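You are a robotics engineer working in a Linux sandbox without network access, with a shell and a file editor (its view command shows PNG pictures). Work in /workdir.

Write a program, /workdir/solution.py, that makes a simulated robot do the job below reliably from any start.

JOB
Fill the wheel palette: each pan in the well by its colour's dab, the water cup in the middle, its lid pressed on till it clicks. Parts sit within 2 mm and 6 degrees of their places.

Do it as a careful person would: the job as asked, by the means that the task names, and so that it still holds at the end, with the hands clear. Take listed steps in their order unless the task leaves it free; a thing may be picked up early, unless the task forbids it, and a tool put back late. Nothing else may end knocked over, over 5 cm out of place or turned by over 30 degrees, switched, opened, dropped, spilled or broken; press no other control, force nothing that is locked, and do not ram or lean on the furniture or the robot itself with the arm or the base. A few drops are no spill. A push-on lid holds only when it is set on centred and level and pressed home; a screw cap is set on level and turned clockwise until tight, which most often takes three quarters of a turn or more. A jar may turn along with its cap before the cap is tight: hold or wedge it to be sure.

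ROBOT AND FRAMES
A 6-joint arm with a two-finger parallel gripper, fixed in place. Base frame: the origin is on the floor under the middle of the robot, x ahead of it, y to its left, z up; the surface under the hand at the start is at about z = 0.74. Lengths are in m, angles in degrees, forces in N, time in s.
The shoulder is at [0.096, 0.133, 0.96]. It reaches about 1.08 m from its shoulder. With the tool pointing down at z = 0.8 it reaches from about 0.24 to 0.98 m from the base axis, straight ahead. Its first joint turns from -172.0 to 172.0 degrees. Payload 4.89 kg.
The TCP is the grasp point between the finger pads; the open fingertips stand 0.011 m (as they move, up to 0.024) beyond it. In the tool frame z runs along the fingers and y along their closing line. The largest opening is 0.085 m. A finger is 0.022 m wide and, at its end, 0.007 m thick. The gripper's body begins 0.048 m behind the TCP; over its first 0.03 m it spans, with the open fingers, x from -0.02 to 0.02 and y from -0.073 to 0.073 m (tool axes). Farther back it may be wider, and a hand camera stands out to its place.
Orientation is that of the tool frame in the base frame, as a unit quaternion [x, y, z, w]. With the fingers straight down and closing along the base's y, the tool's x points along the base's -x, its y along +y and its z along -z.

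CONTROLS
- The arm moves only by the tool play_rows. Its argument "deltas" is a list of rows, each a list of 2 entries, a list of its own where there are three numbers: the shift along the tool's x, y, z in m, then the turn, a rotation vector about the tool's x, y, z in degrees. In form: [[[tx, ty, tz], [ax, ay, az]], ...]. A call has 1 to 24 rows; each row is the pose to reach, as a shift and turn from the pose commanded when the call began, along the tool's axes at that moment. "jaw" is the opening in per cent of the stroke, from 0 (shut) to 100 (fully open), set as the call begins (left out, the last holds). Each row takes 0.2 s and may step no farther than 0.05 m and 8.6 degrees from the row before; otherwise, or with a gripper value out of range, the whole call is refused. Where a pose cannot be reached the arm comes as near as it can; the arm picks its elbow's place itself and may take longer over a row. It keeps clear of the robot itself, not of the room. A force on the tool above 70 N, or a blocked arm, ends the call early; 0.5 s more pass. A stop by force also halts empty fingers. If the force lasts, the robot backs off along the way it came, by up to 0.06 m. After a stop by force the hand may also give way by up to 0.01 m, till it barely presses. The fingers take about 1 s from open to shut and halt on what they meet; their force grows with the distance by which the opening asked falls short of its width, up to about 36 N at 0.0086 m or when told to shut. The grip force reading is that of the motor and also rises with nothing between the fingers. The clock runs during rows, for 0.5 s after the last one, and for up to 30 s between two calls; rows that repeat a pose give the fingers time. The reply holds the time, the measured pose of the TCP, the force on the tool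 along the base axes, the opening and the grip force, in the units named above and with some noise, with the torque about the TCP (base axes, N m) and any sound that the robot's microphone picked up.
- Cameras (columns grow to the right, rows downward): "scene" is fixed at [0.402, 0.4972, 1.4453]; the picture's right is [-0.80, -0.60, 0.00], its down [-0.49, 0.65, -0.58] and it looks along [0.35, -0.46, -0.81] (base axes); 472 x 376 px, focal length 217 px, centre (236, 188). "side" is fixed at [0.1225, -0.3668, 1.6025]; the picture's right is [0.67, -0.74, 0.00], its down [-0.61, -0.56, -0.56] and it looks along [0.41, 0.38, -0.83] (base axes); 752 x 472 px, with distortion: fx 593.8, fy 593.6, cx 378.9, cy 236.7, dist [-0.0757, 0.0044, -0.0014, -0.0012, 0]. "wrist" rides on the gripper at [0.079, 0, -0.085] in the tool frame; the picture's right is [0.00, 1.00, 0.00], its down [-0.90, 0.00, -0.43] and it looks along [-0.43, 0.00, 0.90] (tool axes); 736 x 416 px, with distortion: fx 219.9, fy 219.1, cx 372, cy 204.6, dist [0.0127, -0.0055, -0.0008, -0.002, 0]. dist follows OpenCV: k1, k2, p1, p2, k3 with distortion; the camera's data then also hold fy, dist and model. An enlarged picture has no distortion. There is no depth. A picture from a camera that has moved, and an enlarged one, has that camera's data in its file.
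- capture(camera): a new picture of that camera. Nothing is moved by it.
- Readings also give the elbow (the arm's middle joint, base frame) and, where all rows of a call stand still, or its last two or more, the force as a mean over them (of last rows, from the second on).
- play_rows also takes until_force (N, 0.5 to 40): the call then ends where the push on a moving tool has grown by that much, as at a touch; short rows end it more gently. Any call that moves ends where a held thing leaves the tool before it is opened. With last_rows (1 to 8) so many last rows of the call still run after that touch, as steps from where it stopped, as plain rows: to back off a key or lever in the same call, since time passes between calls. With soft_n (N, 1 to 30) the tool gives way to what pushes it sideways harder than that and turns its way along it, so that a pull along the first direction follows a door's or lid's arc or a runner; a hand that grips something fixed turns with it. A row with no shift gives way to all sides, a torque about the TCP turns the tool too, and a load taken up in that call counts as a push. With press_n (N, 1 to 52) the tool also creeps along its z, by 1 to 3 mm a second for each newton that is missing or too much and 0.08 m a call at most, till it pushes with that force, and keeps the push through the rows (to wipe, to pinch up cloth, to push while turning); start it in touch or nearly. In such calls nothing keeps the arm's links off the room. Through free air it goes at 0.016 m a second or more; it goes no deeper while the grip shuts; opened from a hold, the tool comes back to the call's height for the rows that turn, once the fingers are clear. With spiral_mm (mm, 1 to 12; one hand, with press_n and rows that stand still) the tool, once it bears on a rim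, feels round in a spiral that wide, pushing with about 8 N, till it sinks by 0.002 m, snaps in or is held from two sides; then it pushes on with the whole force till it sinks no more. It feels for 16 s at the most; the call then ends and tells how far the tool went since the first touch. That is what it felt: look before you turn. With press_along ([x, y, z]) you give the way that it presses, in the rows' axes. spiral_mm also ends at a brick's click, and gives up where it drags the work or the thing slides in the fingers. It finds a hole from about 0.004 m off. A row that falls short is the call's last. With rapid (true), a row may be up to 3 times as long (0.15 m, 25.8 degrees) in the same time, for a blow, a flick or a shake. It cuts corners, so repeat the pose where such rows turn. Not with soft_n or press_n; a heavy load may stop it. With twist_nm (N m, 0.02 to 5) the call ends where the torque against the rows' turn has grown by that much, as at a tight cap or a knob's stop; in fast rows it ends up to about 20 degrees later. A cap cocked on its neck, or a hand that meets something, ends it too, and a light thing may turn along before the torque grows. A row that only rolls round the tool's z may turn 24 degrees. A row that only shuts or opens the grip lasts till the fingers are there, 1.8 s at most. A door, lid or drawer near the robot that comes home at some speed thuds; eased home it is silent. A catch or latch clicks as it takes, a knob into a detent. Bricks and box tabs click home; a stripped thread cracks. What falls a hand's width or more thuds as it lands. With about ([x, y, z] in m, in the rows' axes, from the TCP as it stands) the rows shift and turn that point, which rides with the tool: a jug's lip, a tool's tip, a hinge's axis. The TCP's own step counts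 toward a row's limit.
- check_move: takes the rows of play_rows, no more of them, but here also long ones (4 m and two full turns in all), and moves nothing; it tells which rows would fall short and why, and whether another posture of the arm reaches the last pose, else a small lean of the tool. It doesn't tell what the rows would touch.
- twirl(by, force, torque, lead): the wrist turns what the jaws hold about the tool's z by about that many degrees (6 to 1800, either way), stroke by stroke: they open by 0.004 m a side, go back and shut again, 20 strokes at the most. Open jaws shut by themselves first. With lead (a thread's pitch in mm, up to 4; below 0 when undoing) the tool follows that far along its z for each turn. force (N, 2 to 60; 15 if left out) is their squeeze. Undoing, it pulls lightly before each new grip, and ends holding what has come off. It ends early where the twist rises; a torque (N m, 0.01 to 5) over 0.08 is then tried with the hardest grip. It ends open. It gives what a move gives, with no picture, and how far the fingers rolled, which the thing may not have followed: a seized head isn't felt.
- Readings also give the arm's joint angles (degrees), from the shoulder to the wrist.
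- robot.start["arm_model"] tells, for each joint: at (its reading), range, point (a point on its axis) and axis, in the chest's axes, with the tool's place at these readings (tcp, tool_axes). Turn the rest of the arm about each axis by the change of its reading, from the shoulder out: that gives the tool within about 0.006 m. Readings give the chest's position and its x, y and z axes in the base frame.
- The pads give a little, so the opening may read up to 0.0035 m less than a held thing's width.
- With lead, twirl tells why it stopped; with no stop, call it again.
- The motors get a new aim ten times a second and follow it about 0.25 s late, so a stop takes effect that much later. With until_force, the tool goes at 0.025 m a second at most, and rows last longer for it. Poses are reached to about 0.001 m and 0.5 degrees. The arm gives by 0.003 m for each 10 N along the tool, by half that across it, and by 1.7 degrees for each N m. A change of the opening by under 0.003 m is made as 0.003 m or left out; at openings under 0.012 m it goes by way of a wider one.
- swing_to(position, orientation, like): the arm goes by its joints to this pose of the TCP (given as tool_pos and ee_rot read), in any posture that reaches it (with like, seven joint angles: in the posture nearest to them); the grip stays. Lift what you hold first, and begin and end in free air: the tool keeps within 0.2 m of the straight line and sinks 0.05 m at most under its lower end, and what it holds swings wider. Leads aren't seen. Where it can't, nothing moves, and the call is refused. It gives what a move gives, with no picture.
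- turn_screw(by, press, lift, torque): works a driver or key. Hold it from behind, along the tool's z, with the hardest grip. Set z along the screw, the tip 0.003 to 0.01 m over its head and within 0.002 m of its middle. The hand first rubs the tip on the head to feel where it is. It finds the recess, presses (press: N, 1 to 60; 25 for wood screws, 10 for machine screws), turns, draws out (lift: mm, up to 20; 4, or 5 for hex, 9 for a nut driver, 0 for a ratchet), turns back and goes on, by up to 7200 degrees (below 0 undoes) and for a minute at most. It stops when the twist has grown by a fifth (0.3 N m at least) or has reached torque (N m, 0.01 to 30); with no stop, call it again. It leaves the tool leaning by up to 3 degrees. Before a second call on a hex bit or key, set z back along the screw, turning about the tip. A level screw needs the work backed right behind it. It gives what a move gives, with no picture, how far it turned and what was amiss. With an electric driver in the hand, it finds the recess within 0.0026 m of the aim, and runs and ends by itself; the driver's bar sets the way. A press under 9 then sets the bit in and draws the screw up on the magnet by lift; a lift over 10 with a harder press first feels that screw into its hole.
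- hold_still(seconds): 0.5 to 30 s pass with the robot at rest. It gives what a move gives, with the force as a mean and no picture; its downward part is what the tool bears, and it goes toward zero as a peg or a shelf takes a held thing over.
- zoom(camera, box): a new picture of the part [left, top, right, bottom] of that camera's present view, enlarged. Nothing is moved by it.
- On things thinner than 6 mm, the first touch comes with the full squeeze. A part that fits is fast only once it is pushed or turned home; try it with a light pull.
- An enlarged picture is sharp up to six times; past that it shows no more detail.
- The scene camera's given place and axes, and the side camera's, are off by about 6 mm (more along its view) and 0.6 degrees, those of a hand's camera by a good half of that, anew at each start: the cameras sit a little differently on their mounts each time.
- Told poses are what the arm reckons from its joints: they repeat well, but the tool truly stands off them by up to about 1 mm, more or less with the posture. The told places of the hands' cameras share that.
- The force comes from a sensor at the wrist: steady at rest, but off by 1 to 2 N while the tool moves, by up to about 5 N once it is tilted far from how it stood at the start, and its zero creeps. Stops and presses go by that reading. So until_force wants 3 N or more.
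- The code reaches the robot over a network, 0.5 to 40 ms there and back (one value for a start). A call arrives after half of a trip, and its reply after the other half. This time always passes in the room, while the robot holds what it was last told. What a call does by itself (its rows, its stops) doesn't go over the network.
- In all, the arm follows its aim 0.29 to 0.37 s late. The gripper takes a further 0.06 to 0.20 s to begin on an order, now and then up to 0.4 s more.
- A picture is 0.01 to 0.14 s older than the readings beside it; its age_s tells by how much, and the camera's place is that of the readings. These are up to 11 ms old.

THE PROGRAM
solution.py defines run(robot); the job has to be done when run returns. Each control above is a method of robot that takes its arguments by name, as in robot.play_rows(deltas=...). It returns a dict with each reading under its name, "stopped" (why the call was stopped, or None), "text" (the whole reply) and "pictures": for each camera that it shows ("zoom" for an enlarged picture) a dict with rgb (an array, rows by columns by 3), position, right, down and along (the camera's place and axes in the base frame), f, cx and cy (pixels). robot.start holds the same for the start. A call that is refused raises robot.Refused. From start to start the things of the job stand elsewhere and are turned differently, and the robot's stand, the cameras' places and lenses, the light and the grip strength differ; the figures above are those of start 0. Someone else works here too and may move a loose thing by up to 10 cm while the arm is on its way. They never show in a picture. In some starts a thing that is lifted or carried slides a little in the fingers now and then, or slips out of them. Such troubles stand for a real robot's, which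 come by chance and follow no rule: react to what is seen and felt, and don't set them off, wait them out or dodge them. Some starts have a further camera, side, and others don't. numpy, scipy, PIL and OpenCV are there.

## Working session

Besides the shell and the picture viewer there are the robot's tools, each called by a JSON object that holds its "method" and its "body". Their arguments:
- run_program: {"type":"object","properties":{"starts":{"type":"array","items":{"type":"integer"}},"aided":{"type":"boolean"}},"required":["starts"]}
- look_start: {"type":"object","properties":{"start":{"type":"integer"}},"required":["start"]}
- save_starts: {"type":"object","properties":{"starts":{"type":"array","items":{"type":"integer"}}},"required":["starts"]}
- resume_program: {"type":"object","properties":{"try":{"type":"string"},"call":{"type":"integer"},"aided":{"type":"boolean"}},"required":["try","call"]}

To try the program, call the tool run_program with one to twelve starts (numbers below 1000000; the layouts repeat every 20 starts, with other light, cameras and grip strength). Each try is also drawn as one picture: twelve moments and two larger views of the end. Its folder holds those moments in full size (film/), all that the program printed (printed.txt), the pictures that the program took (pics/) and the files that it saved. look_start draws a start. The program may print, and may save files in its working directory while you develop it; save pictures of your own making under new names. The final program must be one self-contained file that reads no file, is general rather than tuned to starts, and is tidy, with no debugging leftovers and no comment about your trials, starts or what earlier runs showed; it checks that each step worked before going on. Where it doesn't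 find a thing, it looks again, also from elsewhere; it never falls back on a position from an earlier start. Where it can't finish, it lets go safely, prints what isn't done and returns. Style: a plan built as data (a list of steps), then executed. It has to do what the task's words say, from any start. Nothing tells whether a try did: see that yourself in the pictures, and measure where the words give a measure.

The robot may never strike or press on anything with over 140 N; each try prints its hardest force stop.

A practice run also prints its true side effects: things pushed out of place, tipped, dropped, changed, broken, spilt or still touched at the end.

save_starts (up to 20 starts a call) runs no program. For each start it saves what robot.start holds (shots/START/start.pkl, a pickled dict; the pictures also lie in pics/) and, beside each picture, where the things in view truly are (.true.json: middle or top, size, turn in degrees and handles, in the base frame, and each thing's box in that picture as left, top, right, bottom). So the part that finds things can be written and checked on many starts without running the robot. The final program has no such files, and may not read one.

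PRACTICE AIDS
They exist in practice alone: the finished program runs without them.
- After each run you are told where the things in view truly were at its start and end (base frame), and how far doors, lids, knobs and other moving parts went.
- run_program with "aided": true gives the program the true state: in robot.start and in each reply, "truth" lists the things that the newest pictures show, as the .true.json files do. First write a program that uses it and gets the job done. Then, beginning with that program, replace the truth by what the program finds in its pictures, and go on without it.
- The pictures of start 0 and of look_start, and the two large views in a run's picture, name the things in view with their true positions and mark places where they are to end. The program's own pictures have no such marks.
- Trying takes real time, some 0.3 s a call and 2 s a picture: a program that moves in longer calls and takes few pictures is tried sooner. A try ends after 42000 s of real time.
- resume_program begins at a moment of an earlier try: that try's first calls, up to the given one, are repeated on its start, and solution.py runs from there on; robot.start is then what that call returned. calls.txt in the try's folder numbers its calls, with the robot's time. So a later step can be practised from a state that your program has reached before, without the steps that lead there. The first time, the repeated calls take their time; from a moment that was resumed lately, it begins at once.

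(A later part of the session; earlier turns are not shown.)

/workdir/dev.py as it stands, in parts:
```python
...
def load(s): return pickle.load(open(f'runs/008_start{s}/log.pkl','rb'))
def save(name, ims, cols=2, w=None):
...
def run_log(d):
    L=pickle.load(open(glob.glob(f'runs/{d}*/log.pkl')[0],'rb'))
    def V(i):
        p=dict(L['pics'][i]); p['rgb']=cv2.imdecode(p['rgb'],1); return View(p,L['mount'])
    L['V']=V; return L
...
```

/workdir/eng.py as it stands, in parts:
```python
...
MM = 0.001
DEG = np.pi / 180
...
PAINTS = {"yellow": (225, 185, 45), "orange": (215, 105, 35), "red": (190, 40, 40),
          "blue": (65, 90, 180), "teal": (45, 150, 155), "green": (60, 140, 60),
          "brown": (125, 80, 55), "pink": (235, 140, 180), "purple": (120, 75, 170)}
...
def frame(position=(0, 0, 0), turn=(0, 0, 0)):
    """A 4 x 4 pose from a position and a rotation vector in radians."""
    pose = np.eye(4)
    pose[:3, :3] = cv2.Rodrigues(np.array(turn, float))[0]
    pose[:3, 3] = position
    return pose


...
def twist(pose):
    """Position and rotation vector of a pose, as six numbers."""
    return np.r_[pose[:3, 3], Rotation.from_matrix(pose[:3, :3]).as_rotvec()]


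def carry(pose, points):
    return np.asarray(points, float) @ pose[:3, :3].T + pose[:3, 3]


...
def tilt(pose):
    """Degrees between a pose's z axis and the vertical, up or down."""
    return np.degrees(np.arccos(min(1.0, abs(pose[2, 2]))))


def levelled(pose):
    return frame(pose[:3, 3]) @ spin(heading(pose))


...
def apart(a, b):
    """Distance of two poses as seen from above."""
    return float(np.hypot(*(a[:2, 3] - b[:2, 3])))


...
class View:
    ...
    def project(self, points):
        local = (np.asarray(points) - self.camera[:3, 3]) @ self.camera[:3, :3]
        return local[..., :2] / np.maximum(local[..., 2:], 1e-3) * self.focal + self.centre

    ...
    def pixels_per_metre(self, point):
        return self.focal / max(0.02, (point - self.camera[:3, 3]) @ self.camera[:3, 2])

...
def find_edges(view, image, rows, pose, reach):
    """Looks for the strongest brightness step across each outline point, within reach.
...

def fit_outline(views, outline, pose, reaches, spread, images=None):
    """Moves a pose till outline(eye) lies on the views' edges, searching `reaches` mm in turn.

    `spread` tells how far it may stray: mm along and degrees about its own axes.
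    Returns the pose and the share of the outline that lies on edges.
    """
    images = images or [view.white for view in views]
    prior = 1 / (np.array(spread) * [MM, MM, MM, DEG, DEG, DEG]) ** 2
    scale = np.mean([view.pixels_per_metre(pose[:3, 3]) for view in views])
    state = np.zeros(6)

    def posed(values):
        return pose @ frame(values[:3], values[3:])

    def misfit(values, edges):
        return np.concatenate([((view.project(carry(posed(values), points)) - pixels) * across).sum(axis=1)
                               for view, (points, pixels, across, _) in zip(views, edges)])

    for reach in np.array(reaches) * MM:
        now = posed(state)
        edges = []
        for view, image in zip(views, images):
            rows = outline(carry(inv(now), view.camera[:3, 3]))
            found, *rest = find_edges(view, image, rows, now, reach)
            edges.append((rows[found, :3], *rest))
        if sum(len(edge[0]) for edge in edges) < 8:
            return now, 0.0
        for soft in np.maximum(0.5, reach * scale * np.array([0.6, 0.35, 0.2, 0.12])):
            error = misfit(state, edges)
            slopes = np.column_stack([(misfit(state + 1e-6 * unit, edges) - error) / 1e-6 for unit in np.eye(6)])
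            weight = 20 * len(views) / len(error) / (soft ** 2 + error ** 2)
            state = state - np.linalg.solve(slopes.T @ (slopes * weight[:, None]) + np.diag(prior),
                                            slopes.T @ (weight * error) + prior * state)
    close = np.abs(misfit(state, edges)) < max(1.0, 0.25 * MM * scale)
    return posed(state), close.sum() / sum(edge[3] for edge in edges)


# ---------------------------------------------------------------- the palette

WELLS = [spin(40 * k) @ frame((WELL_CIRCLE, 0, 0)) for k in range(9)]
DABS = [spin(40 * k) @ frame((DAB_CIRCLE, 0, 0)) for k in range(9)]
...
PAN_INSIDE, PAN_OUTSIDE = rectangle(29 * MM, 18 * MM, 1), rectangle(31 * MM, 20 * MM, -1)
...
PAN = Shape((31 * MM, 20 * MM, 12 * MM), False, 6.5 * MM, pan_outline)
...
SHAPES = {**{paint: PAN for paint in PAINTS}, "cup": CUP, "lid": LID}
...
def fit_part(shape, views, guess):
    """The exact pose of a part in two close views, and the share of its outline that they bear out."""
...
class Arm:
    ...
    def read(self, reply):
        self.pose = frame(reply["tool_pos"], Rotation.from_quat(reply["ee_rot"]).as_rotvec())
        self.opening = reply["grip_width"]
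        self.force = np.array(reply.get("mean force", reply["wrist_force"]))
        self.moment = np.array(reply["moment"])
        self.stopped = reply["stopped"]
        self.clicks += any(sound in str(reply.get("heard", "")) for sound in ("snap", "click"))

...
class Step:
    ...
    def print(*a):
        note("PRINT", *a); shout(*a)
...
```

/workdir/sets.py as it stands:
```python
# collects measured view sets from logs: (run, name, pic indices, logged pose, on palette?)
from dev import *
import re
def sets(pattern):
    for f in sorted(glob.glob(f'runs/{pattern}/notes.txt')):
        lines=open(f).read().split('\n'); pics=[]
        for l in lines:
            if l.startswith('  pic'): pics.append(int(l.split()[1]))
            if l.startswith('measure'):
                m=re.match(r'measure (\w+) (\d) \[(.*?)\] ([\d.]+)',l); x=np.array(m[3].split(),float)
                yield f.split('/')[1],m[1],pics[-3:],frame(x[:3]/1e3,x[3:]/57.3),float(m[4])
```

```bash
cd /workdir; cat src/50_job.py
```

```text
# ---------------------------------------------------------------- the job

LOOKOUT_Z = 1.05
LOOKOUTS = [(0.69, 0.03), (0.58, 0.03), (0.79, 0.03), (0.66, 0.22), (0.66, -0.18), (0.8, 0.2), (0.8, -0.16), (0.46, 0.03)]
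SURVEY = [(-0.02, 0.21), (-0.02, -0.21), (0.06, 0.22), (0.06, 0), (0.06, -0.22), (-0.02, -0.4),
          (-0.14, -0.24), (-0.14, 0), (-0.14, 0.24), (-0.02, 0.38)]
CALIBRATION = [(0, 0, 0), (75, 0, 0), (0, -20, 0.05), (-75, 0, 0), (0, 15, -0.05)]
CLOSE_VIEWS = [(-0.1, 0, 0), (-0.02, 0.05, 0), (-0.02, -0.05, 0)]
CLEAR_Z = PALETTE_Z + 0.05
MOST_YAW = 120
SQUEEZE = 9 * MM
NUDGES = MM * np.array([(0, 0), (0, 0), (0.4, 0), (-0.4, 0), (0, 0.4), (0, -0.4), (0.8, 0), (-0.8, 0),
                        (0.5, 0.5), (-0.5, -0.5), (0.5, -0.5), (-0.5, 0.5)])


@dataclass
class Hold:
    """A part between the fingers: its pose in the tool frame and its width there."""
    name: str
    pose: np.ndarray
    width: float
    room: float


class Job:
    """What is known of the scene, and the steps that change it."""

    def __init__(self, robot):
        self.arm = Arm(robot)
        self.palette = self.board = self.dab_edges = self.hold = None
        self.paints, self.seats = {}, {}
        self.places, self.seated = {}, {}

    # ---- looking

    def spot_palette(self):
        """Looks from place to place; yields each view of the palette with its rough pose."""
        first = [] if self.palette is None else [self.palette[:2, 3] - (0.01, 0)]
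        for x, y in first + LOOKOUTS:
            self.arm.travel(hand_pose((x, y, LOOKOUT_Z)), LOOKOUT_Z)
            view = self.arm.look_ahead()
            rough = spot_palette(view)
            if rough is not None:
                yield view, rough

    def study_palette(self):
        """Finds the palette, calibrates the camera on it and reads which paint each well is for."""
        _, rough = next(self.spot_palette(), (None, None))
        if rough is None:
            raise Setback("the palette isn't in sight")
        views = []
        for yaw, pitch, aside in CALIBRATION:
            self.arm.travel(hand_pose(rough[:3, 3], yaw, pitch) @ frame((-0.02, aside, -0.12)), CLEAR_Z + 0.05)
            views.append(self.arm.look(rough[:3, 3], 1.7))
        self.arm.mount, self.palette = calibrate(views, rough)
        self.board = frame(self.palette[:3, 3] + (5 * MM, 0, -PALETTE_HEIGHT))
        self.dab_edges = trace_dabs(views, self.palette)
        dabs = read_dabs(views, self.palette)
        costs = [[unlikeness(paint_of(colour, 225), dab) for dab in dabs] for colour in PAINTS.values()]
        for name, well in zip(PAINTS, linear_sum_assignment(costs)[1]):
            self.paints[name] = dabs[well]
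            self.seats[name] = WELLS[well] @ frame((PAN.size[2] - WELL_DEPTH) * UP)
        self.seats["cup"] = frame((CUP.size[2] - WELL_DEPTH) * UP)
        self.seats["lid"] = self.seats["cup"] @ frame(LID_THICKNESS * UP)

    def marks(self):
        """The palette's outline rows that no seated part covers."""
        covered = [self.seats[name][:2, 3] for name in self.seated]
        return np.vstack([self.dab_edges] + [edges for edges in WELL_EDGES + [MIDDLE_EDGE] if all(
            norm(edges[:, :2].mean(axis=0) - middle) > 5 * MM for middle in covered)])

    def track_palette(self, view, guess=None):
        """Renews the palette's pose from a view; False if it isn't about where it was."""
        marks = self.marks()
        for name in self.seated:
            view.hide(carry(self.where(name), SHAPES[name].hull()), MM)
        pose, share = fit_outline([view], lambda eye: marks, self.palette if guess is None else guess,
                                  (4, 2.5, 1.5, 1, 0.6), (4, 4, 1, 0.2, 0.2, 3))
        note("track", twist(inv(self.palette) @ pose), share)
        if share > 0.6:
            self.palette = pose
        return share > 0.6

    def refind_palette(self):
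        """Finds a palette that has been moved; its dabs tell which way round it stands."""
        for view, rough in self.spot_palette():
            dabs = read_dabs([view], rough)
            wells = {name: round(heading(self.seats[name]) / 40) for name in PAINTS}
            turn = min(range(9), key=lambda k: sum(
                unlikeness(self.paints[name], dabs[(well + k) % 9]) for name, well in wells.items()))
            rough[2, 3] = self.palette[2, 3]
            if self.track_palette(view, rough @ spin(40 * turn)):
                return
        raise Setback("the palette isn't in sight")

    def where(self, name):
        return self.palette @ self.seated[name] if name in self.seated else self.places.get(name)

    def painted(self, pose):
        """Whether a patch of colour there would be a dab or a picture on the leaflet."""
        x, y = pose[:2, 3] - self.board[:2, 3]
        return (x > 0.145 and abs(y) < 0.3) or min(apart(pose, self.palette @ dab) for dab in DABS) < 6 * MM

    def sight(self, view, name, z):
        if name in PAINTS:
            return sight_pans(view, z, self.paints, self.painted)
        return sight_round(view, z, name)

    def notice(self, view):
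        """Notes where a wide view shows the loose parts, unless a better pose is known."""
        for name in self.seated:
            view.hide(carry(self.where(name), SHAPES[name].hull()))
        seen = {}
        for name in ("red", "cup", "lid"):
            seen.update(self.sight(view, name, self.board[2, 3] + SHAPES[name].size[2] - 2 * MM))
        for name, pose in seen.items():
            if name not in self.places or apart(pose, self.places[name]) > 10 * MM:
                self.places[name] = pose
        return seen

    def look_round(self, stations):
        for offset in stations:
            self.arm.travel(hand_pose((*self.board[:2, 3] + offset, LOOKOUT_Z)), CLEAR_Z + 0.1, opening=STROKE)
            yield self.notice(self.arm.look_ahead())

    def survey(self):
        """Looks over both halves of the board."""
        list(self.look_round(SURVEY[:2]))

    def measure(self, name, guess):
        """The exact pose of a part near a guess, from two close views; None if it isn't there."""
        shape = SHAPES[name]
        yaw = 0 if shape.round else wrap(heading(guess), 180)
        for _ in range(3):
            above = hand_pose((*guess[:2, 3], max(CLEAR_Z + 0.02, guess[2, 3] + 0.06)), yaw)
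            views, sightings = [], []
            for shift in CLOSE_VIEWS:
                self.arm.travel(above @ frame(shift), CLEAR_Z + 0.02, opening=STROKE)
                views.append(self.arm.look(guess[:3, 3], 2.6 if shape.round else 3.4))
                sightings.append(self.sight(views[-1], name, guess[2, 3]).get(name))
            seen = [pose for pose in sightings if pose is not None]
            if seen:
                start = seen[0].copy()
                if len(seen) > 1:
                    start[:3, 3] = triangulate([view for view, pose in zip(views, sightings) if pose is not None],
                                               [pose[:3, 3] for pose in seen])
                pose, share = fit_part(shape, views, start)
                note("measure", name, len(seen), twist(pose), share, "dz", (pose[2, 3] - self.palette[2, 3]) / MM, tilt(pose))
                if share > 0.6 and -15 * MM < pose[2, 3] - self.palette[2, 3] < 60 * MM:
                    return pose
            guess = self.notice(self.arm.look(guess[:3, 3], 1.4)).get(name)
            if guess is None:
                return None
            yaw = wrap(yaw + 60, 180)
        return None

    def find(self, name):
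        """Measures a part where it was last seen, or else looks for it from place to place."""
        pose = self.measure(name, self.places[name]) if name in self.places else None
        if pose is None:
            self.places.pop(name, None)
            for seen in self.look_round(SURVEY):
                pose = self.measure(name, seen[name]) if name in seen else None
                if pose is not None:
                    break
            else:
                raise Setback("it isn't in sight")
        self.places[name] = pose
        return pose

    # ---- choosing grips

    def room_for(self, points, ignore, sunk=False):
        """The least distance from the points to the things about, and to what they lie on."""
        things = [(SHAPES[name], self.where(name)) for name in SHAPES if name not in ignore]
        things.append((LEAFLET, self.board @ LEAFLET_BY_BOARD))
        floors = [(TABLE, self.board @ frame(-BOARD_SIZE[2] * UP)), (BOARD, self.board), (PALETTE, self.palette)]
        return min([shape.distance(pose, points) for shape, pose in things if pose is not None]
                   + [shape.distance(pose, points) + 2 * MM for shape, pose in floors if not sunk])

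    def room_for_hand(self, tool, openings, ignore, sunk=False):
        hand = np.vstack([HAND_BODY] + [finger(opening, side) for opening in openings for side in (1, -1)])
        return self.room_for(carry(tool, hand), ignore, sunk)

    def grips(self, name, pose):
        """Ways to take a part, best first: (merit, tool pose, width, room a side for the fingers)."""
        shape, options = SHAPES[name], []
        turns = np.arange(0, 360, 15 if shape.round else 90)
        for turn, room, shift, less in product(turns, (7, 4, 2), [0] if shape.round else (0, 4, -4), (0, 0.3)):
            crosswise = not shape.round and turn % 180 != 0
            width = shape.size[0 if crosswise else 1]
            height = fingertip(width) - shape.grip_depth * (1 - less)
            tool = pose @ spin(turn) @ frame((shift * MM, 0, height)) @ DOWNWARD
            yaw = abs(heading(tool @ DOWNWARD))
            if yaw <= MOST_YAW:
                free = self.room_for_hand(tool, (width + 2 * room * MM, width), [name]) / MM
                merit = (min(free, 6) + 2 * min(free, 2) + 0.4 * room - 0.4 * abs(shift) - 5 * less
                         - 2.5 * crosswise - yaw / 100 + 20 * tool[2, 0])
                if free > 0:
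                    options.append((merit, tool, width, room * MM))
        return sorted(options, key=lambda option: -option[0])

    def hand_for(self, target):
        """The tool pose that brings the held part to a target, turned the handiest way."""
        turns = np.arange(0, 360, 10 if SHAPES[self.hold.name].round else 180)
        tools = [target @ spin(turn) @ inv(self.hold.pose) for turn in turns]
        openings = (self.hold.width + 6 * MM,)
        return max(tools, key=lambda tool: min(self.room_for_hand(tool, openings, [self.hold.name, "cup"], True), 3 * MM)
                   / MM - abs(heading(tool @ DOWNWARD)) / 30)

    # ---- handling

    def pick(self, name):
        arm, shape = self.arm, SHAPES[name]
        pose = self.find(name)
        if tilt(pose) < 3:
            pose = levelled(pose)
        self.notice(arm.look(pose[:3, 3], 1.4))
        self.places[name] = pose
        for merit, tool, width, room in self.grips(name, pose)[:40]:
            if arm.reaches(tool):
                break
        else:
            raise Setback("there is no room to take it")
        note("grip", name, merit, heading(tool @ DOWNWARD), width, room)
        arm.travel(back(tool, shape.grip_depth + 22 * MM), CLEAR_Z + 0.02, opening=width + 2 * room)
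        view = arm.look(pose[:3, 3], 3)
        now, share = fit_outline([view], shape.outline, pose, (2, 1, 0.6), (2, 2, 0.01, 0.01, 0.01, 2))
        note("confirm", twist(inv(pose) @ now), share)
        if share < 0.5 or apart(now, pose) > 2 * MM:
            raise Setback("it has been moved")
        tool = now @ inv(pose) @ tool
        arm.move(back(tool, shape.grip_depth + 5 * MM))
        if not arm.move(tool, step=3 * MM, until_force=5):
            raise Setback("the fingers met something")
        arm.set_jaws(width - SQUEEZE)
        held = twist(inv(arm.pose) @ now @ inv(now) @ tool)
        held = frame((held[0], 0, held[2]), (0, held[4], 0)) @ inv(tool) @ now
        self.hold = Hold(name, held, width, room)
        note("held", arm.opening, twist(inv(arm.pose) @ tool))
        self.check_hold()
        del self.places[name]
        arm.move(back(arm.aim, 12 * MM), step=6 * MM)

    def check_hold(self):
        if abs(self.arm.opening - self.hold.width) > 3.6 * MM:
            if self.arm.opening < self.hold.width:
                self.places[self.hold.name] = levelled(self.arm.pose @ self.hold.pose)
                self.places[self.hold.name][2, 3] = self.palette[2, 3]
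            self.let_go()
            raise Setback("it isn't between the fingers")

    def let_go(self):
        self.arm.set_jaws(max(self.arm.opening, self.hold.width) + 2 * min(self.hold.room, 4 * MM))
        self.arm.move(back(self.arm.aim, SHAPES[self.hold.name].grip_depth + 8 * MM), step=6 * MM)
        self.hold = None

    def carry_to(self, tool):
        """Takes the held part to a tool pose, clear of everything on the board."""
        below = carry(self.hold.pose, SHAPES[self.hold.name].foot())[:, 2].max()
        way = np.linspace(self.arm.pose[:2, 3], tool[:2, 3], 30)
        tops = [carry(self.where(name), SHAPES[name].hull())[:, 2].max() for name in SHAPES
                if self.where(name) is not None and norm(way - self.where(name)[:2, 3], axis=1).min() < 0.09]
        arrived = self.arm.travel(tool, max(tops + [self.palette[2, 3] + 8 * MM]) + 9 * MM + below, step=25 * MM)
        self.check_hold()
        if not arrived:
            raise Setback("the arm didn't get there")

    def see_hold(self, top=None):
        """Where the held part is in the tool frame, given its height; and how sure that is."""
        arm, shape = self.arm, SHAPES[self.hold.name]
        pose = arm.pose @ self.hold.pose
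        if top is not None:
            pose[2, 3] = top
        view = arm.look(pose[:3, 3], 3 if shape.round else 5, mask=False)
        outline = shape.outline if shape.round else lambda eye: PAN_INSIDE[facing(PAN_INSIDE, eye) > -0.3]
        now, share = fit_outline([view], outline, pose, (2, 1, 0.6, 0.4), (2, 0.7, 0.01, 0.01, 0.01, 0.5))
        note("in hand", twist(inv(self.hold.pose) @ inv(arm.pose) @ now), share)
        return inv(arm.pose) @ now, share

    def see_palette(self):
        """Renews the palette's pose with a part in the hand."""
        view = self.arm.look(self.palette[:3, 3], 1.5)
        view.hide(carry(self.arm.pose @ self.hold.pose, SHAPES[self.hold.name].hull()))
        return self.track_palette(view)

    def hover(self, seat, lift):
        """Brings the held part over its seat, and makes sure of both."""
        self.carry_to(back(self.hand_for(self.palette @ seat), lift))
        if not self.see_palette():
            raise Setback("the palette has been moved")
        pose, share = self.see_hold()
        if share < 0.45 or norm(pose[:3, 3] - self.hold.pose[:3, 3]) > 1.5 * MM:
            raise Setback("it has slid in the fingers")
        self.hold.pose = pose

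    def lower_into_well(self, seat):
        """Feels the held part into its well; where it meets the rim it is lifted and tried beside."""
        arm, shape = self.arm, SHAPES[self.hold.name]
        for nudge in NUDGES:
            home = self.hand_for(self.palette @ seat) @ frame((*nudge, 0))
            error = arm.home_in(back(home, WELL_DEPTH + 1.2 * MM), carry(self.hold.pose, shape.foot()), 0.25 * MM)
            self.check_hold()
            arm.move(back(arm.aim, -WELL_DEPTH - 3.2 * MM), step=MM, pressing=True, until_force=4)
            note("probe", nudge / MM, "err", error / MM, "off", twist(inv(home) @ arm.pose), "F", arm.force)
            if arm.pose[2, 3] - home[2, 3] < 2.4 * MM:
                return
            if self.see_palette():
                pose, share = self.see_hold(self.palette[2, 3] + shape.size[2])
                if share > 0.45 and norm(pose[:3, 3] - self.hold.pose[:3, 3]) < 3 * MM:
                    self.hold.pose = pose
            arm.move(back(arm.aim, 4 * MM))
        raise Setback("it won't go into its well")

    def put_down(self):
        """Sets the held part on a free spot of the board."""
        name, shape = self.hold.name, SHAPES[self.hold.name]
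        ring = circle(0.035, 0, 6 * MM, count=16)[:, :3]
        spots = [self.board @ frame((x, y, 0)) for x in np.linspace(-0.085, 0.06, 8) for y in np.linspace(-0.27, 0.27, 28)]
        spot = max(spots, key=lambda spot: min(self.room_for(carry(spot, np.vstack([ring, 0.5 * ring])), [name], True),
                                               apart(spot, self.palette) - PALETTE_RADIUS - 0.035, 0.025)
                   - 0.02 * apart(spot, self.arm.pose))
        target = spot @ frame(shape.size[2] * UP) @ spin(heading(self.hold.pose @ DOWNWARD))
        tool = self.hand_for(target)
        self.carry_to(back(tool, 12 * MM))
        self.arm.move(back(tool, -3 * MM), step=1.5 * MM, until_force=4)
        self.places[name] = target
        self.let_go()

    def recover(self):
        """After a setback: empties the hand, lifts it clear and makes sure of the palette."""
        if self.hold is not None:
            try:
                self.put_down()
            except Setback:
                pass
        if self.hold is None and self.arm.pose[2, 3] < CLEAR_Z:
            self.arm.move(back(self.arm.aim, 25 * MM), step=10 * MM)
        if self.palette is not None and self.hold is None:
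            self.refind_palette()

    def confirm_seat(self, name):
        """Measures a part at its seat, and counts it as seated if it lies there."""
        seat = self.palette @ self.seats[name]
        self.seated.pop(name, None)
        pose = self.measure(name, seat)
        if pose is None:
            raise Setback("it isn't at its place")
        self.places[name] = pose
        turned = 0 if SHAPES[name].round else abs(wrap(heading(pose) - heading(seat), 180))
        note("seat", name, twist(inv(seat) @ pose), tilt(pose))
        if apart(pose, seat) > 1.6 * MM or pose[2, 3] - seat[2, 3] > 1.4 * MM or max(tilt(pose), turned) > 3.5:
            raise Setback("it doesn't sit in its place")
        self.seated[name] = self.seats[name]

    # ---- the steps

    def fill_well(self, name):
        self.pick(name)
        self.hover(self.seats[name], 16 * MM)
        self.lower_into_well(self.seats[name])
        self.let_go()
        self.confirm_seat(name)

    def fit_lid(self, name):
        arm = self.arm
        self.pick(name)
        self.hover(self.seats[name], 20 * MM)
        home = self.hand_for(self.palette @ self.seats[name])
        arm.home_in(back(home, 13 * MM), carry(self.hold.pose, LID.foot()), 0.4 * MM)
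        self.check_hold()
        arm.move(back(home, -2 * MM), step=1.5 * MM, until_force=6)
        note("lid on", twist(inv(home) @ arm.pose), arm.force, arm.clicks)
        self.let_go()
        self.press_lid(name)
        self.confirm_seat(name)

    def press_lid(self, name):
        """Pushes on the lid's middle with shut fingers, harder and harder, till it is home."""
        arm = self.arm
        home = hand_pose(carry(self.palette @ self.seats[name], fingertip(0) * UP))
        arm.move(back(home, 25 * MM))
        arm.set_jaws(0)
        arm.home_in(back(home, 14 * MM), np.zeros((1, 3)), 0.6 * MM)
        free, clicks = arm.force, arm.clicks
        arm.move(back(home, -2 * MM), step=2 * MM, until_force=4)
        for _ in range(14):
            arm.move(back(arm.aim, -2 * MM), step=MM, pressing=True)
            push, height = arm.force[2] - free[2], arm.pose[2, 3] - home[2, 3]
            note("press", twist(inv(home) @ arm.pose), arm.force - free, arm.clicks)
            if push > 55 or (push > 20 and arm.clicks > clicks and height < MM):
                break
        arm.move(back(home, 25 * MM), step=8 * MM)

    def withdraw(self):
        self.arm.travel(hand_pose((*self.palette[:2, 3] - (0.01, 0), LOOKOUT_Z)), LOOKOUT_Z, opening=STROKE)
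```

View /workdir/start0/pics/000_wrist.png

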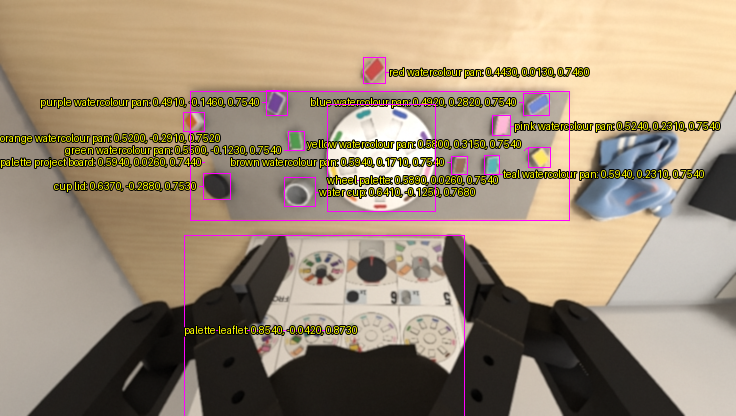

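```bash
cd /workdir; ls; ls runs | head -50; ls runs/010_start3*; grep -v "  pic" runs/010_start3*/notes.txt | head -60
```

```text
cal.pkl
cal0.npy
dev.py
devlib.py
eng.py
fit0.py
fit1.py
fit2.py
fit3.py
geo.py
pics
runs
sets.py
shots
solution.py
src
start0
t1.py
t10.py
t2.py
t3.py
t4.py
t5.py
t6.py
t7.py
t8.py
t9.py
v
002_start1
003_start1
004_start0
005_start0
006_start0
007_start0
008_start12
008_start14
008_start18
008_start19
008_start2
008_start4
008_start7
008_start8
009_start0
010_start1
010_start2
010_start3
010_start4
010_start5
010_start6
010_start7
010_start8
calls.txt
film
film.png
log.pkl
notes.txt
pics
printed.txt
solution.py
STEP study the palette  #0
STEP look over the board  #12
STEP put the yellow pan in its well  #16
measure yellow 3 [648.31 271.56 760.18 -2.11 5.19 174.80] 0.532 dz 1.521 3.669  #22
measure yellow 3 [647.71 271.05 758.62 -0.54 0.08 174.74] 0.667 dz -0.040 0.360  #29
grip yellow 12.747 -5.272 0.020 0.007  #31
confirm [-0.54 0.81 0.00 0.00 0.00 -0.05] 0.962  #33
held 0.020 [-0.28 -0.08 -0.10 0.34 -0.02 0.28]  #36
track [0.61 0.09 0.21 0.02 0.02 -0.00] 0.993  #39
in hand [-0.05 0.06 -0.00 -0.00 -0.00 -0.05] 0.654  #40
  STOP stopped in row 9: the force on the tool changed by None t 62.200 [0.6503, -0.0852, 0.784] [-0.5, 0.1, 0.2] 0.020  #43
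probe [0.00 0.00] err 0.279 off [-0.07 0.52 0.03 0.14 -0.03 0.06] F [-0.50 0.10 0.20]  #43
measure yellow 3 [649.96 -85.57 767.00 -1.31 1.78 98.61] 0.580 dz 8.123 1.946  #51
measure yellow 3 [649.47 -85.54 766.35 -14.83 -16.44 97.76] 0.475 dz 7.473 19.516  #58
measure yellow 3 [649.60 -84.79 766.67 -0.46 -0.09 98.68] 0.570 dz 7.797 0.416  #65
PRINT put the yellow pan in its well: it isn't at its place  #66
track [-0.48 -0.28 -0.03 -0.03 -0.02 0.02] 0.986  #68
measure yellow 3 [650.01 -85.77 766.57 0.62 0.03 98.75] 0.605 dz 7.725 0.546  #74
grip yellow 9.651 -81.254 0.020 0.007  #76
confirm [0.37 0.09 -0.00 -0.00 0.00 -0.09] 0.962  #78
held 0.020 [0.50 -0.06 -0.10 -0.00 -0.00 -0.06]  #81
track [0.23 0.29 0.05 0.03 0.01 -0.02] 0.995  #84
in hand [-0.23 0.34 -0.00 -0.00 -0.00 0.05] 0.692  #85
  STOP stopped in row 9: the force on the tool changed by None t 114.900 [0.6501, -0.0857, 0.7857] [0.0, 0.2, 0.6] 0.020  #90
probe [0.00 0.00] err 0.364 off [0.02 0.22 0.30 -0.01 -0.02 -0.29] F [0.00 0.20 0.60]  #90
measure yellow 3 [649.85 -85.68 766.85 0.72 0.27 98.95] 0.679 dz 7.952 0.677  #98
seat yellow [0.21 0.32 -0.02 0.48 0.91 179.70] 0.677  #98
STEP put the orange pan in its well  #98
measure orange 3 [530.99 -270.25 757.79 -0.04 0.50 137.63] 0.688 dz -1.108 0.392  #104
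grip orange 12.376 -42.378 0.020 0.007  #106
confirm [-0.54 0.32 0.00 0.00 0.00 -0.04] 0.981  #108
held 0.020 [-0.03 0.37 -0.17 0.08 0.21 -0.03]  #111
track [-0.11 0.27 -0.14 -0.02 0.02 0.02] 0.995  #114
in hand [-0.10 0.40 -0.00 0.00 -0.00 -0.75] 0.692  #115
  STOP stopped in row 10: the force on the tool changed b None t 157.200 [0.6867, -0.0647, 0.7842] [-0.5, 0.6, 0.0] 0.020  #123
probe [0.00 0.00] err 0.346 off [-0.46 -0.36 -0.36 -0.02 0.19 0.01] F [-1.39 0.96 4.69]  #123
measure orange 3 [686.34 -64.59 766.81 -2.14 -0.38 139.62] 0.462 dz 8.051 1.674  #131
measure orange 3 [686.10 -63.68 766.60 -0.02 -0.78 139.20] 0.657 dz 7.842 0.601  #138
seat orange [-0.78 0.43 -0.13 0.26 -0.92 179.93] 0.601  #138
STEP put the red pan in its well  #138
measure red 3 [565.59 121.99 759.06 -13.11 -5.50 52.40] 0.477 dz 0.301 13.721  #144
measure red 3 [565.27 122.10 758.48 -19.22 -9.38 51.81] 0.520 dz -0.282 20.657  #151
measure red 3 [566.14 122.58 758.24 -0.14 0.57 52.36] 0.556 dz -0.523 0.570  #158
measure red 3 [565.54 122.18 758.89 -12.78 -5.04 52.52] 0.450 dz 0.126 13.262  #167
measure red 3 [565.86 122.72 758.48 -20.21 -10.71 51.46] 0.521 dz -0.281 22.095  #174
measure red 3 [566.20 122.54 758.12 -0.08 0.40 52.35] 0.559 dz -0.640 0.399  #181
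measure red 3 [565.21 122.16 758.81 -11.57 -5.78 52.30] 0.376 dz 0.045 12.481  #192
measure red 3 [566.04 122.68 758.55 -18.57 -9.01 51.85] 0.505 dz -0.210 19.934  #199
measure red 3 [566.30 122.52 758.30 -0.03 0.22 52.39] 0.477 dz -0.465 0.210  #206
measure red 3 [565.47 122.35 758.66 -12.52 -5.26 52.54] 0.404 dz -0.096 13.108  #215
measure red 3 [565.26 121.73 756.81 -15.82 -7.09 52.15] 0.444 dz -1.951 16.740  #222
measure red 3 [565.93 122.10 758.61 0.01 -0.02 52.38] 0.535 dz -0.151 0.021  #229
measure red 3 [565.34 121.97 756.60 0.65 0.11 52.36] 0.596 dz -2.162 0.638  #244
measure red 3 [566.81 121.48 758.49 0.02 -0.09 52.36] 0.576 dz -0.270 0.086  #251
measure red 3 [566.48 122.69 758.22 -0.02 0.05 52.38] 0.550 dz -0.543 0.053  #258
measure red 3 [565.52 121.94 758.93 -12.16 -5.79 52.32] 0.440 dz 0.166 13.005  #267
measure red 3 [566.39 121.12 758.27 0.14 -0.27 52.37] 0.610 dz -0.491 0.297  #274
grip red 12.276 52.365 0.020 0.007  #276
confirm [0.40 0.07 0.00 0.00 -0.00 0.13] 1.000  #278
held 0.020 [-0.13 0.12 0.05 -0.00 -0.00 -0.03]  #281
```

```bash
cd /workdir; cat > t11.py <<'EOF'
from sets import *
from collections import defaultdict
# per-view independent xy fits of flat pans, then a bundle fit of the mount
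by=defaultdict(list)
for r,n,p,pose,sh in sets('010_*'): by[r].append((n,p,pose,sh))
out={}
for r,items in by.items():
    L=run_log(r); obs=[]
    for n,p,pose,sh in items:
        if n not in PAINTS or tilt(pose)>2 or sh<0.45: continue
        pose=levelled(pose); o=[]
        for i in p:
            v=L['V'](i)
            q,s=fit_outline([v],pan_outline,pose,(1.5,1,0.6,0.4),(3,3,.01,.01,.01,2))
            o.append((v.told,v.focal,v.centre,v.project(q[:3,3]),s,q))
        if min(x[4] for x in o)>0.75: obs.append((pose,o))
    out[r]=(L['mount'],obs,L['palette'])
    print(r,len(items),len(obs))
pickle.dump(out,open('pv.pkl','wb'))
EOF
time python t11.py
cat > t12.py <<'EOF'
from dev import *
np.set_printoptions(precision=2,suppress=True,linewidth=150)
out=pickle.load(open('pv.pkl','rb'))
for r,(mount,obs,pal) in out.items():
    def res(x):
        M=mount@frame(x[:3],x[3:6]); R=[]
        for pose,o in obs:
            A=np.zeros((3,3));b=np.zeros(3);rays=[]
            for told,f,c,u,s,q in o:
                C=told@M; d=C[:3,:3]@np.r_[(u-c)/f,1]; d/=norm(d); P=np.eye(3)-np.outer(d,d); A+=P;b+=P@C[:3,3]; rays.append((C,P))
            X=np.linalg.solve(A,b)
            R.append([C[:3,:3].T@(P@(X-C[:3,3])) for C,P in rays])
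        return np.array(R)/MM
    r0=res(np.zeros(6))
    s=least_squares(lambda x:np.r_[res(np.r_[0,0,0,x]).ravel(),x/0.05],np.zeros(3),x_scale=1e-3)
    r1=res(np.r_[0,0,0,s.x])
    print(r,len(obs),'rms',r0.std().round(3),'->',r1.std().round(3),'rot',np.degrees(s.x),'mount',twist(mount)*[1e3,1e3,1e3,57.3,57.3,57.3])
    print('    mean',r0.mean(0)[:,:2].ravel(),'after',r1.mean(0)[:,:2].ravel())
EOF
python t12.py
```

```text
010_start1 25 16
010_start2 36 16
010_start3 134 59
010_start4 127 47
010_start5 25 17
010_start6 23 13
010_start7 46 18
010_start8 127 49
010_start1 16 rms 0.083 -> 0.065 rot [-0.    0.1  -0.06] mount [ 3.57  1.27 -5.78  0.21 -0.09 -0.59]
    mean [-0.1  -0.    0.06  0.06  0.05 -0.05] after [-0. -0.  0.  0. -0.  0.]
010_start2 16 rms 0.178 -> 0.1 rot [ 0.2  -0.16  0.22] mount [-2.2   2.82  0.72 -0.04 -0.19 -0.06]
    mean [ 0.27 -0.02 -0.12 -0.19 -0.15  0.21] after [ 0.   -0.    0.    0.   -0.01  0.  ]
010_start3 59 rms 0.409 -> 0.097 rot [ 0.15  0.31 -0.65] mount [-0.9  -0.94 -0.5  -0.2  -0.33  0.49]
    mean [-0.69 -0.01  0.35  0.58  0.34 -0.57] after [-0.  0.  0. -0.  0.  0.]
010_start4 47 rms 0.273 -> 0.094 rot [ 0.47 -0.15  0.43] mount [-0.06 -0.16  0.49  0.2   0.24 -1.03]
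    mean [ 0.44 -0.03 -0.18 -0.36 -0.25  0.39] after [ 0.   -0.    0.    0.   -0.01 -0.  ]
010_start5 17 rms 0.118 -> 0.058 rot [0.2  0.06 0.21] mount [-1.54  0.61 -0.94 -0.08  0.21 -0.52]
    mean [ 0.14 -0.02 -0.05 -0.17 -0.09  0.19] after [-0.   -0.01  0.01  0.   -0.    0.  ]
010_start6 13 rms 0.103 -> 0.076 rot [ 0.09 -0.04  0.12] mount [-2.44  0.33  5.1  -0.36  0.06 -0.33]
    mean [ 0.11  0.   -0.06 -0.11 -0.05  0.11] after [-0.01  0.01 -0.01 -0.01  0.02 -0.  ]
010_start7 18 rms 0.186 -> 0.065 rot [ 0.33 -0.17  0.27] mount [-0.44 -1.95 -3.05 -0.33  0.56 -0.25]
    mean [ 0.31 -0.03 -0.13 -0.23 -0.18  0.26] after [ 0.   -0.01  0.01  0.01 -0.01  0.01]
010_start8 49 rms 0.409 -> 0.091 rot [ 0.13  0.38 -0.62] mount [-0.21 -2.53 -1.72  0.2  -0.45  0.55]
    mean [-0.71 -0.01  0.36  0.56  0.35 -0.55] after [-0. -0.  0.  0. -0. -0.]
real	0m15.675s
user	0m15.493s
sys	0m0.307s
```

```bash
cd /workdir; cat > t13.py <<'EOF'
from sets import *
S=[s for s in sets('010_start3')]
L=run_log('010_start3'); ims=[]
for k in (1,3,9):
    r,n,p,pose,sh=S[k]
    for i in p:
        v=L['V'](i); c=v.project(pose[:3,3]); 
        ims.append(cv2.getRectSubPix(v.rgb,(220,220),tuple(map(float,c))))
print(v.size, v.pixels_per_metre(pose[:3,3]))
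save('a',ims,3,440)
EOF
python t13.py
```

```text
[736 416] 4718.552251473731
```

View /workdir/v/a.png

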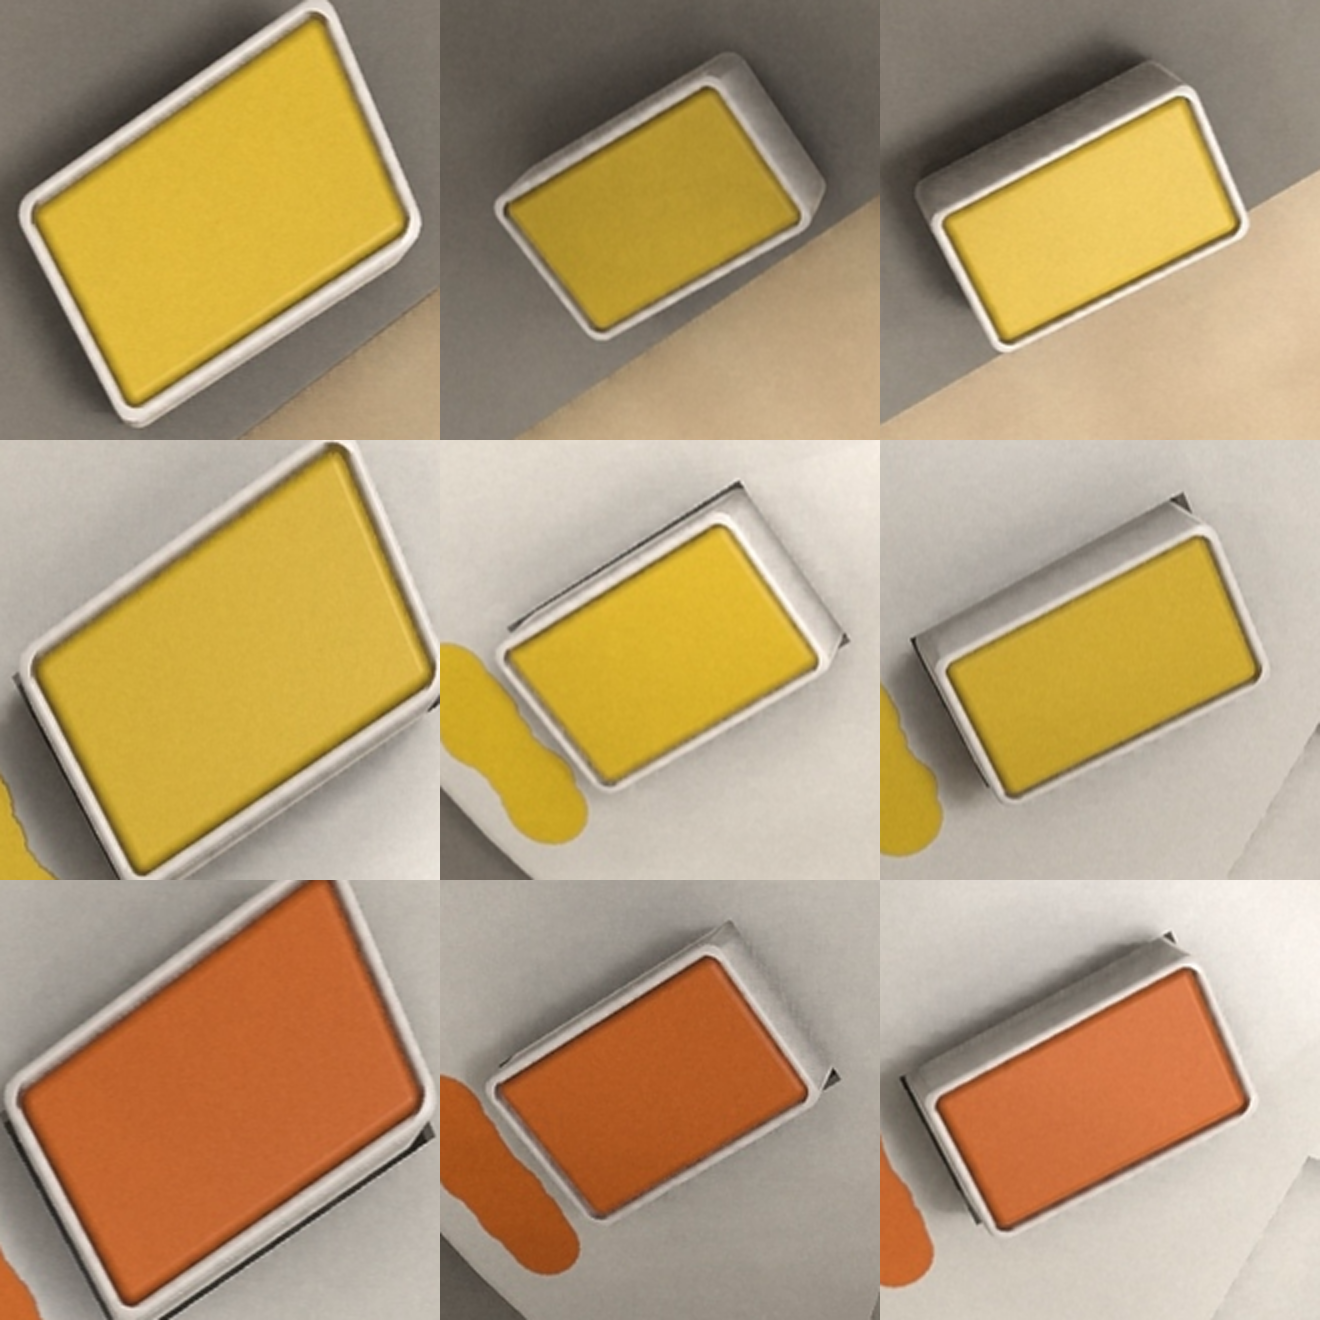

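```bash
cd /workdir; python - <<'EOF'
s=open('src/20_view.py').read()
a=s.index('def fit_outline')
new='''def fit_outline(views, outline, pose, reaches, spread, images=None):
    """Moves a pose till outline(eye) lies on the views' edges, searching `reaches` mm in turn.

    `spread` tells how far it may stray: mm along and degrees about its own axes. Several views may
    each be a little out. Returns the pose and the share of the outline that lies on edges.
    """
    images = images or [view.white for view in views]
    slack = [0.3 * MM if len(views) > 1 else 1e-6] * 2 * len(views)
    prior = 1 / np.r_[np.array(spread) * [MM, MM, MM, DEG, DEG, DEG], slack] ** 2
    scale = np.mean([view.pixels_per_metre(pose[:3, 3]) for view in views])
    state = np.zeros(len(prior))

    def posed(values):
        common = pose @ frame(values[:3], values[3:6])
        return [frame(view.camera[:3, :2] @ shift) @ common for view, shift in zip(views, values[6:].reshape(-1, 2))]

    def misfit(values, edges):
        return np.concatenate([((view.project(carry(own, points)) - pixels) * across).sum(axis=1)
                               for view, own, (points, pixels, across, _) in zip(views, posed(values), edges)])

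    for reach in np.array(reaches) * MM:
        edges = []
        for view, own, image in zip(views, posed(state), images):
            rows = outline(carry(inv(own), view.camera[:3, 3]))
            found, *rest = find_edges(view, image, rows, own, reach)
            edges.append((rows[found, :3], *rest))
        if sum(len(edge[0]) for edge in edges) < 8:
            return pose, 0.0
        error = misfit(state, edges)
        slopes = np.column_stack([(misfit(state + 1e-6 * unit, edges) - error) / 1e-6 for unit in np.eye(len(state))])
        for soft in np.maximum(0.5, reach * scale * np.array([0.6, 0.35, 0.2, 0.12])):
            weight = 20 * len(views) / len(error) / (soft ** 2 + error ** 2)
            state = state - np.linalg.solve(slopes.T @ (slopes * weight[:, None]) + np.diag(prior),
                                            slopes.T @ (weight * error) + prior * state)
            error = misfit(state, edges)
    close = np.abs(error) < max(1.0, 0.25 * MM * scale)
    return pose @ frame(state[:3], state[3:6]), close.sum() / sum(edge[3] for edge in edges)


'''
open('src/20_view.py','w').write(s[:a]+new)
EOF
cat > t14.py <<'EOF'
from sets import *
import eng, time
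from multiprocessing import Pool
from collections import defaultdict
by=defaultdict(list)
for r,n,p,pose,sh in sets('010_*'): by[r].append((n,p,pose,sh))
def job(r):
    L=run_log(r); rows=[]
    items=by[r]
    if len(items)>50: items=items[::2]
    for n,p,pose,sh in items:
        views=[L['V'](i) for i in p]; shape=SHAPES[n]
        g=levelled(pose)@frame((0.001,-0.001,0.001))
        q,s=fit_part(shape,views,g)
        row=[r,n,p[0],apart(q,L['palette'])<0.09,(q[2,3]-L['palette'][2,3])/MM,tilt(q),s]
        if shape is PAN:
            q2,s2=fit_outline(views,lambda eye:PAN_INSIDE,q,(1,.6,.4),(3,3,3,10,10,5))
            row+=[(q2[2,3]-L['palette'][2,3])/MM,tilt(q2),s2]
        rows.append(row)
    return rows
if __name__=='__main__':
    t=time.time()
    R=sum(Pool(8).map(job,list(by)),[]); pickle.dump(R,open('R.pkl','wb')); print(time.time()-t,len(R))
    np.set_printoptions(precision=2,suppress=True,linewidth=150)
    for seated in (True,False):
        A=np.array([x[4:] for x in R if len(x)>7 and x[3]==seated])
        print(seated,len(A)); print(np.percentile(A,[0,5,25,50,75,95,100],axis=0))
    for n in('cup','lid'):
      for seated in (True,False):
        A=np.array([x[4:] for x in R if x[1]==n and x[3]==seated])
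        print(n,seated,len(A)); print(np.percentile(A,[0,25,50,75,100],axis=0).T)
EOF
nproc; OMP_NUM_THREADS=1 python t14.py
```

```text
2
17.098287343978882 350
True 169
[[ 5.48  0.07  0.34  6.68  0.05  0.51]
 [ 5.7   0.13  0.69  7.44  0.18  0.88]
 [ 6.71  0.34  0.81  7.9   0.44  0.98]
 [ 7.2   0.49  0.92  8.12  0.74  1.  ]
 [ 7.48  2.73  0.99  8.33  1.05  1.  ]
 [ 7.73 10.43  1.    8.66  2.14  1.  ]
 [ 9.63 18.99  1.   10.25 14.78  1.  ]]
False 109
[[-8.61  0.05  0.7  -7.92  0.03  0.67]
 [-4.13  0.09  0.96 -3.7   0.11  0.92]
 [-0.63  0.2   1.   -0.24  0.5   0.98]
 [-0.36  0.3   1.    0.04  0.76  1.  ]
 [-0.14  0.4   1.    0.37  1.32  1.  ]
 [ 0.14 17.04  1.    0.68 16.7   1.  ]
 [ 0.36 29.44  1.    0.88 25.38  1.  ]]
cup True 5
[[34.88 35.21 35.29 35.38 35.42]
 [ 0.12  0.13  0.21  0.28  0.47]
 [ 0.99  0.99  0.99  0.99  0.99]]
cup False 31
[[26.88 27.48 27.62 27.77 28.  ]
 [ 0.14  0.26  0.35  0.47  0.9 ]
 [ 0.98  0.98  0.99  0.99  1.  ]]
lid True 16
[[12.1  12.21 12.31 38.04 38.51]
 [ 0.14  0.24  0.54  0.82  1.39]
 [ 0.95  0.96  0.97  0.98  0.98]]
lid False 20
[[-2.86 -2.54 -0.01  0.61  0.72]
 [ 0.2   0.33  0.68 12.18 13.07]
 [ 0.79  0.83  0.89  0.92  0.94]]
```

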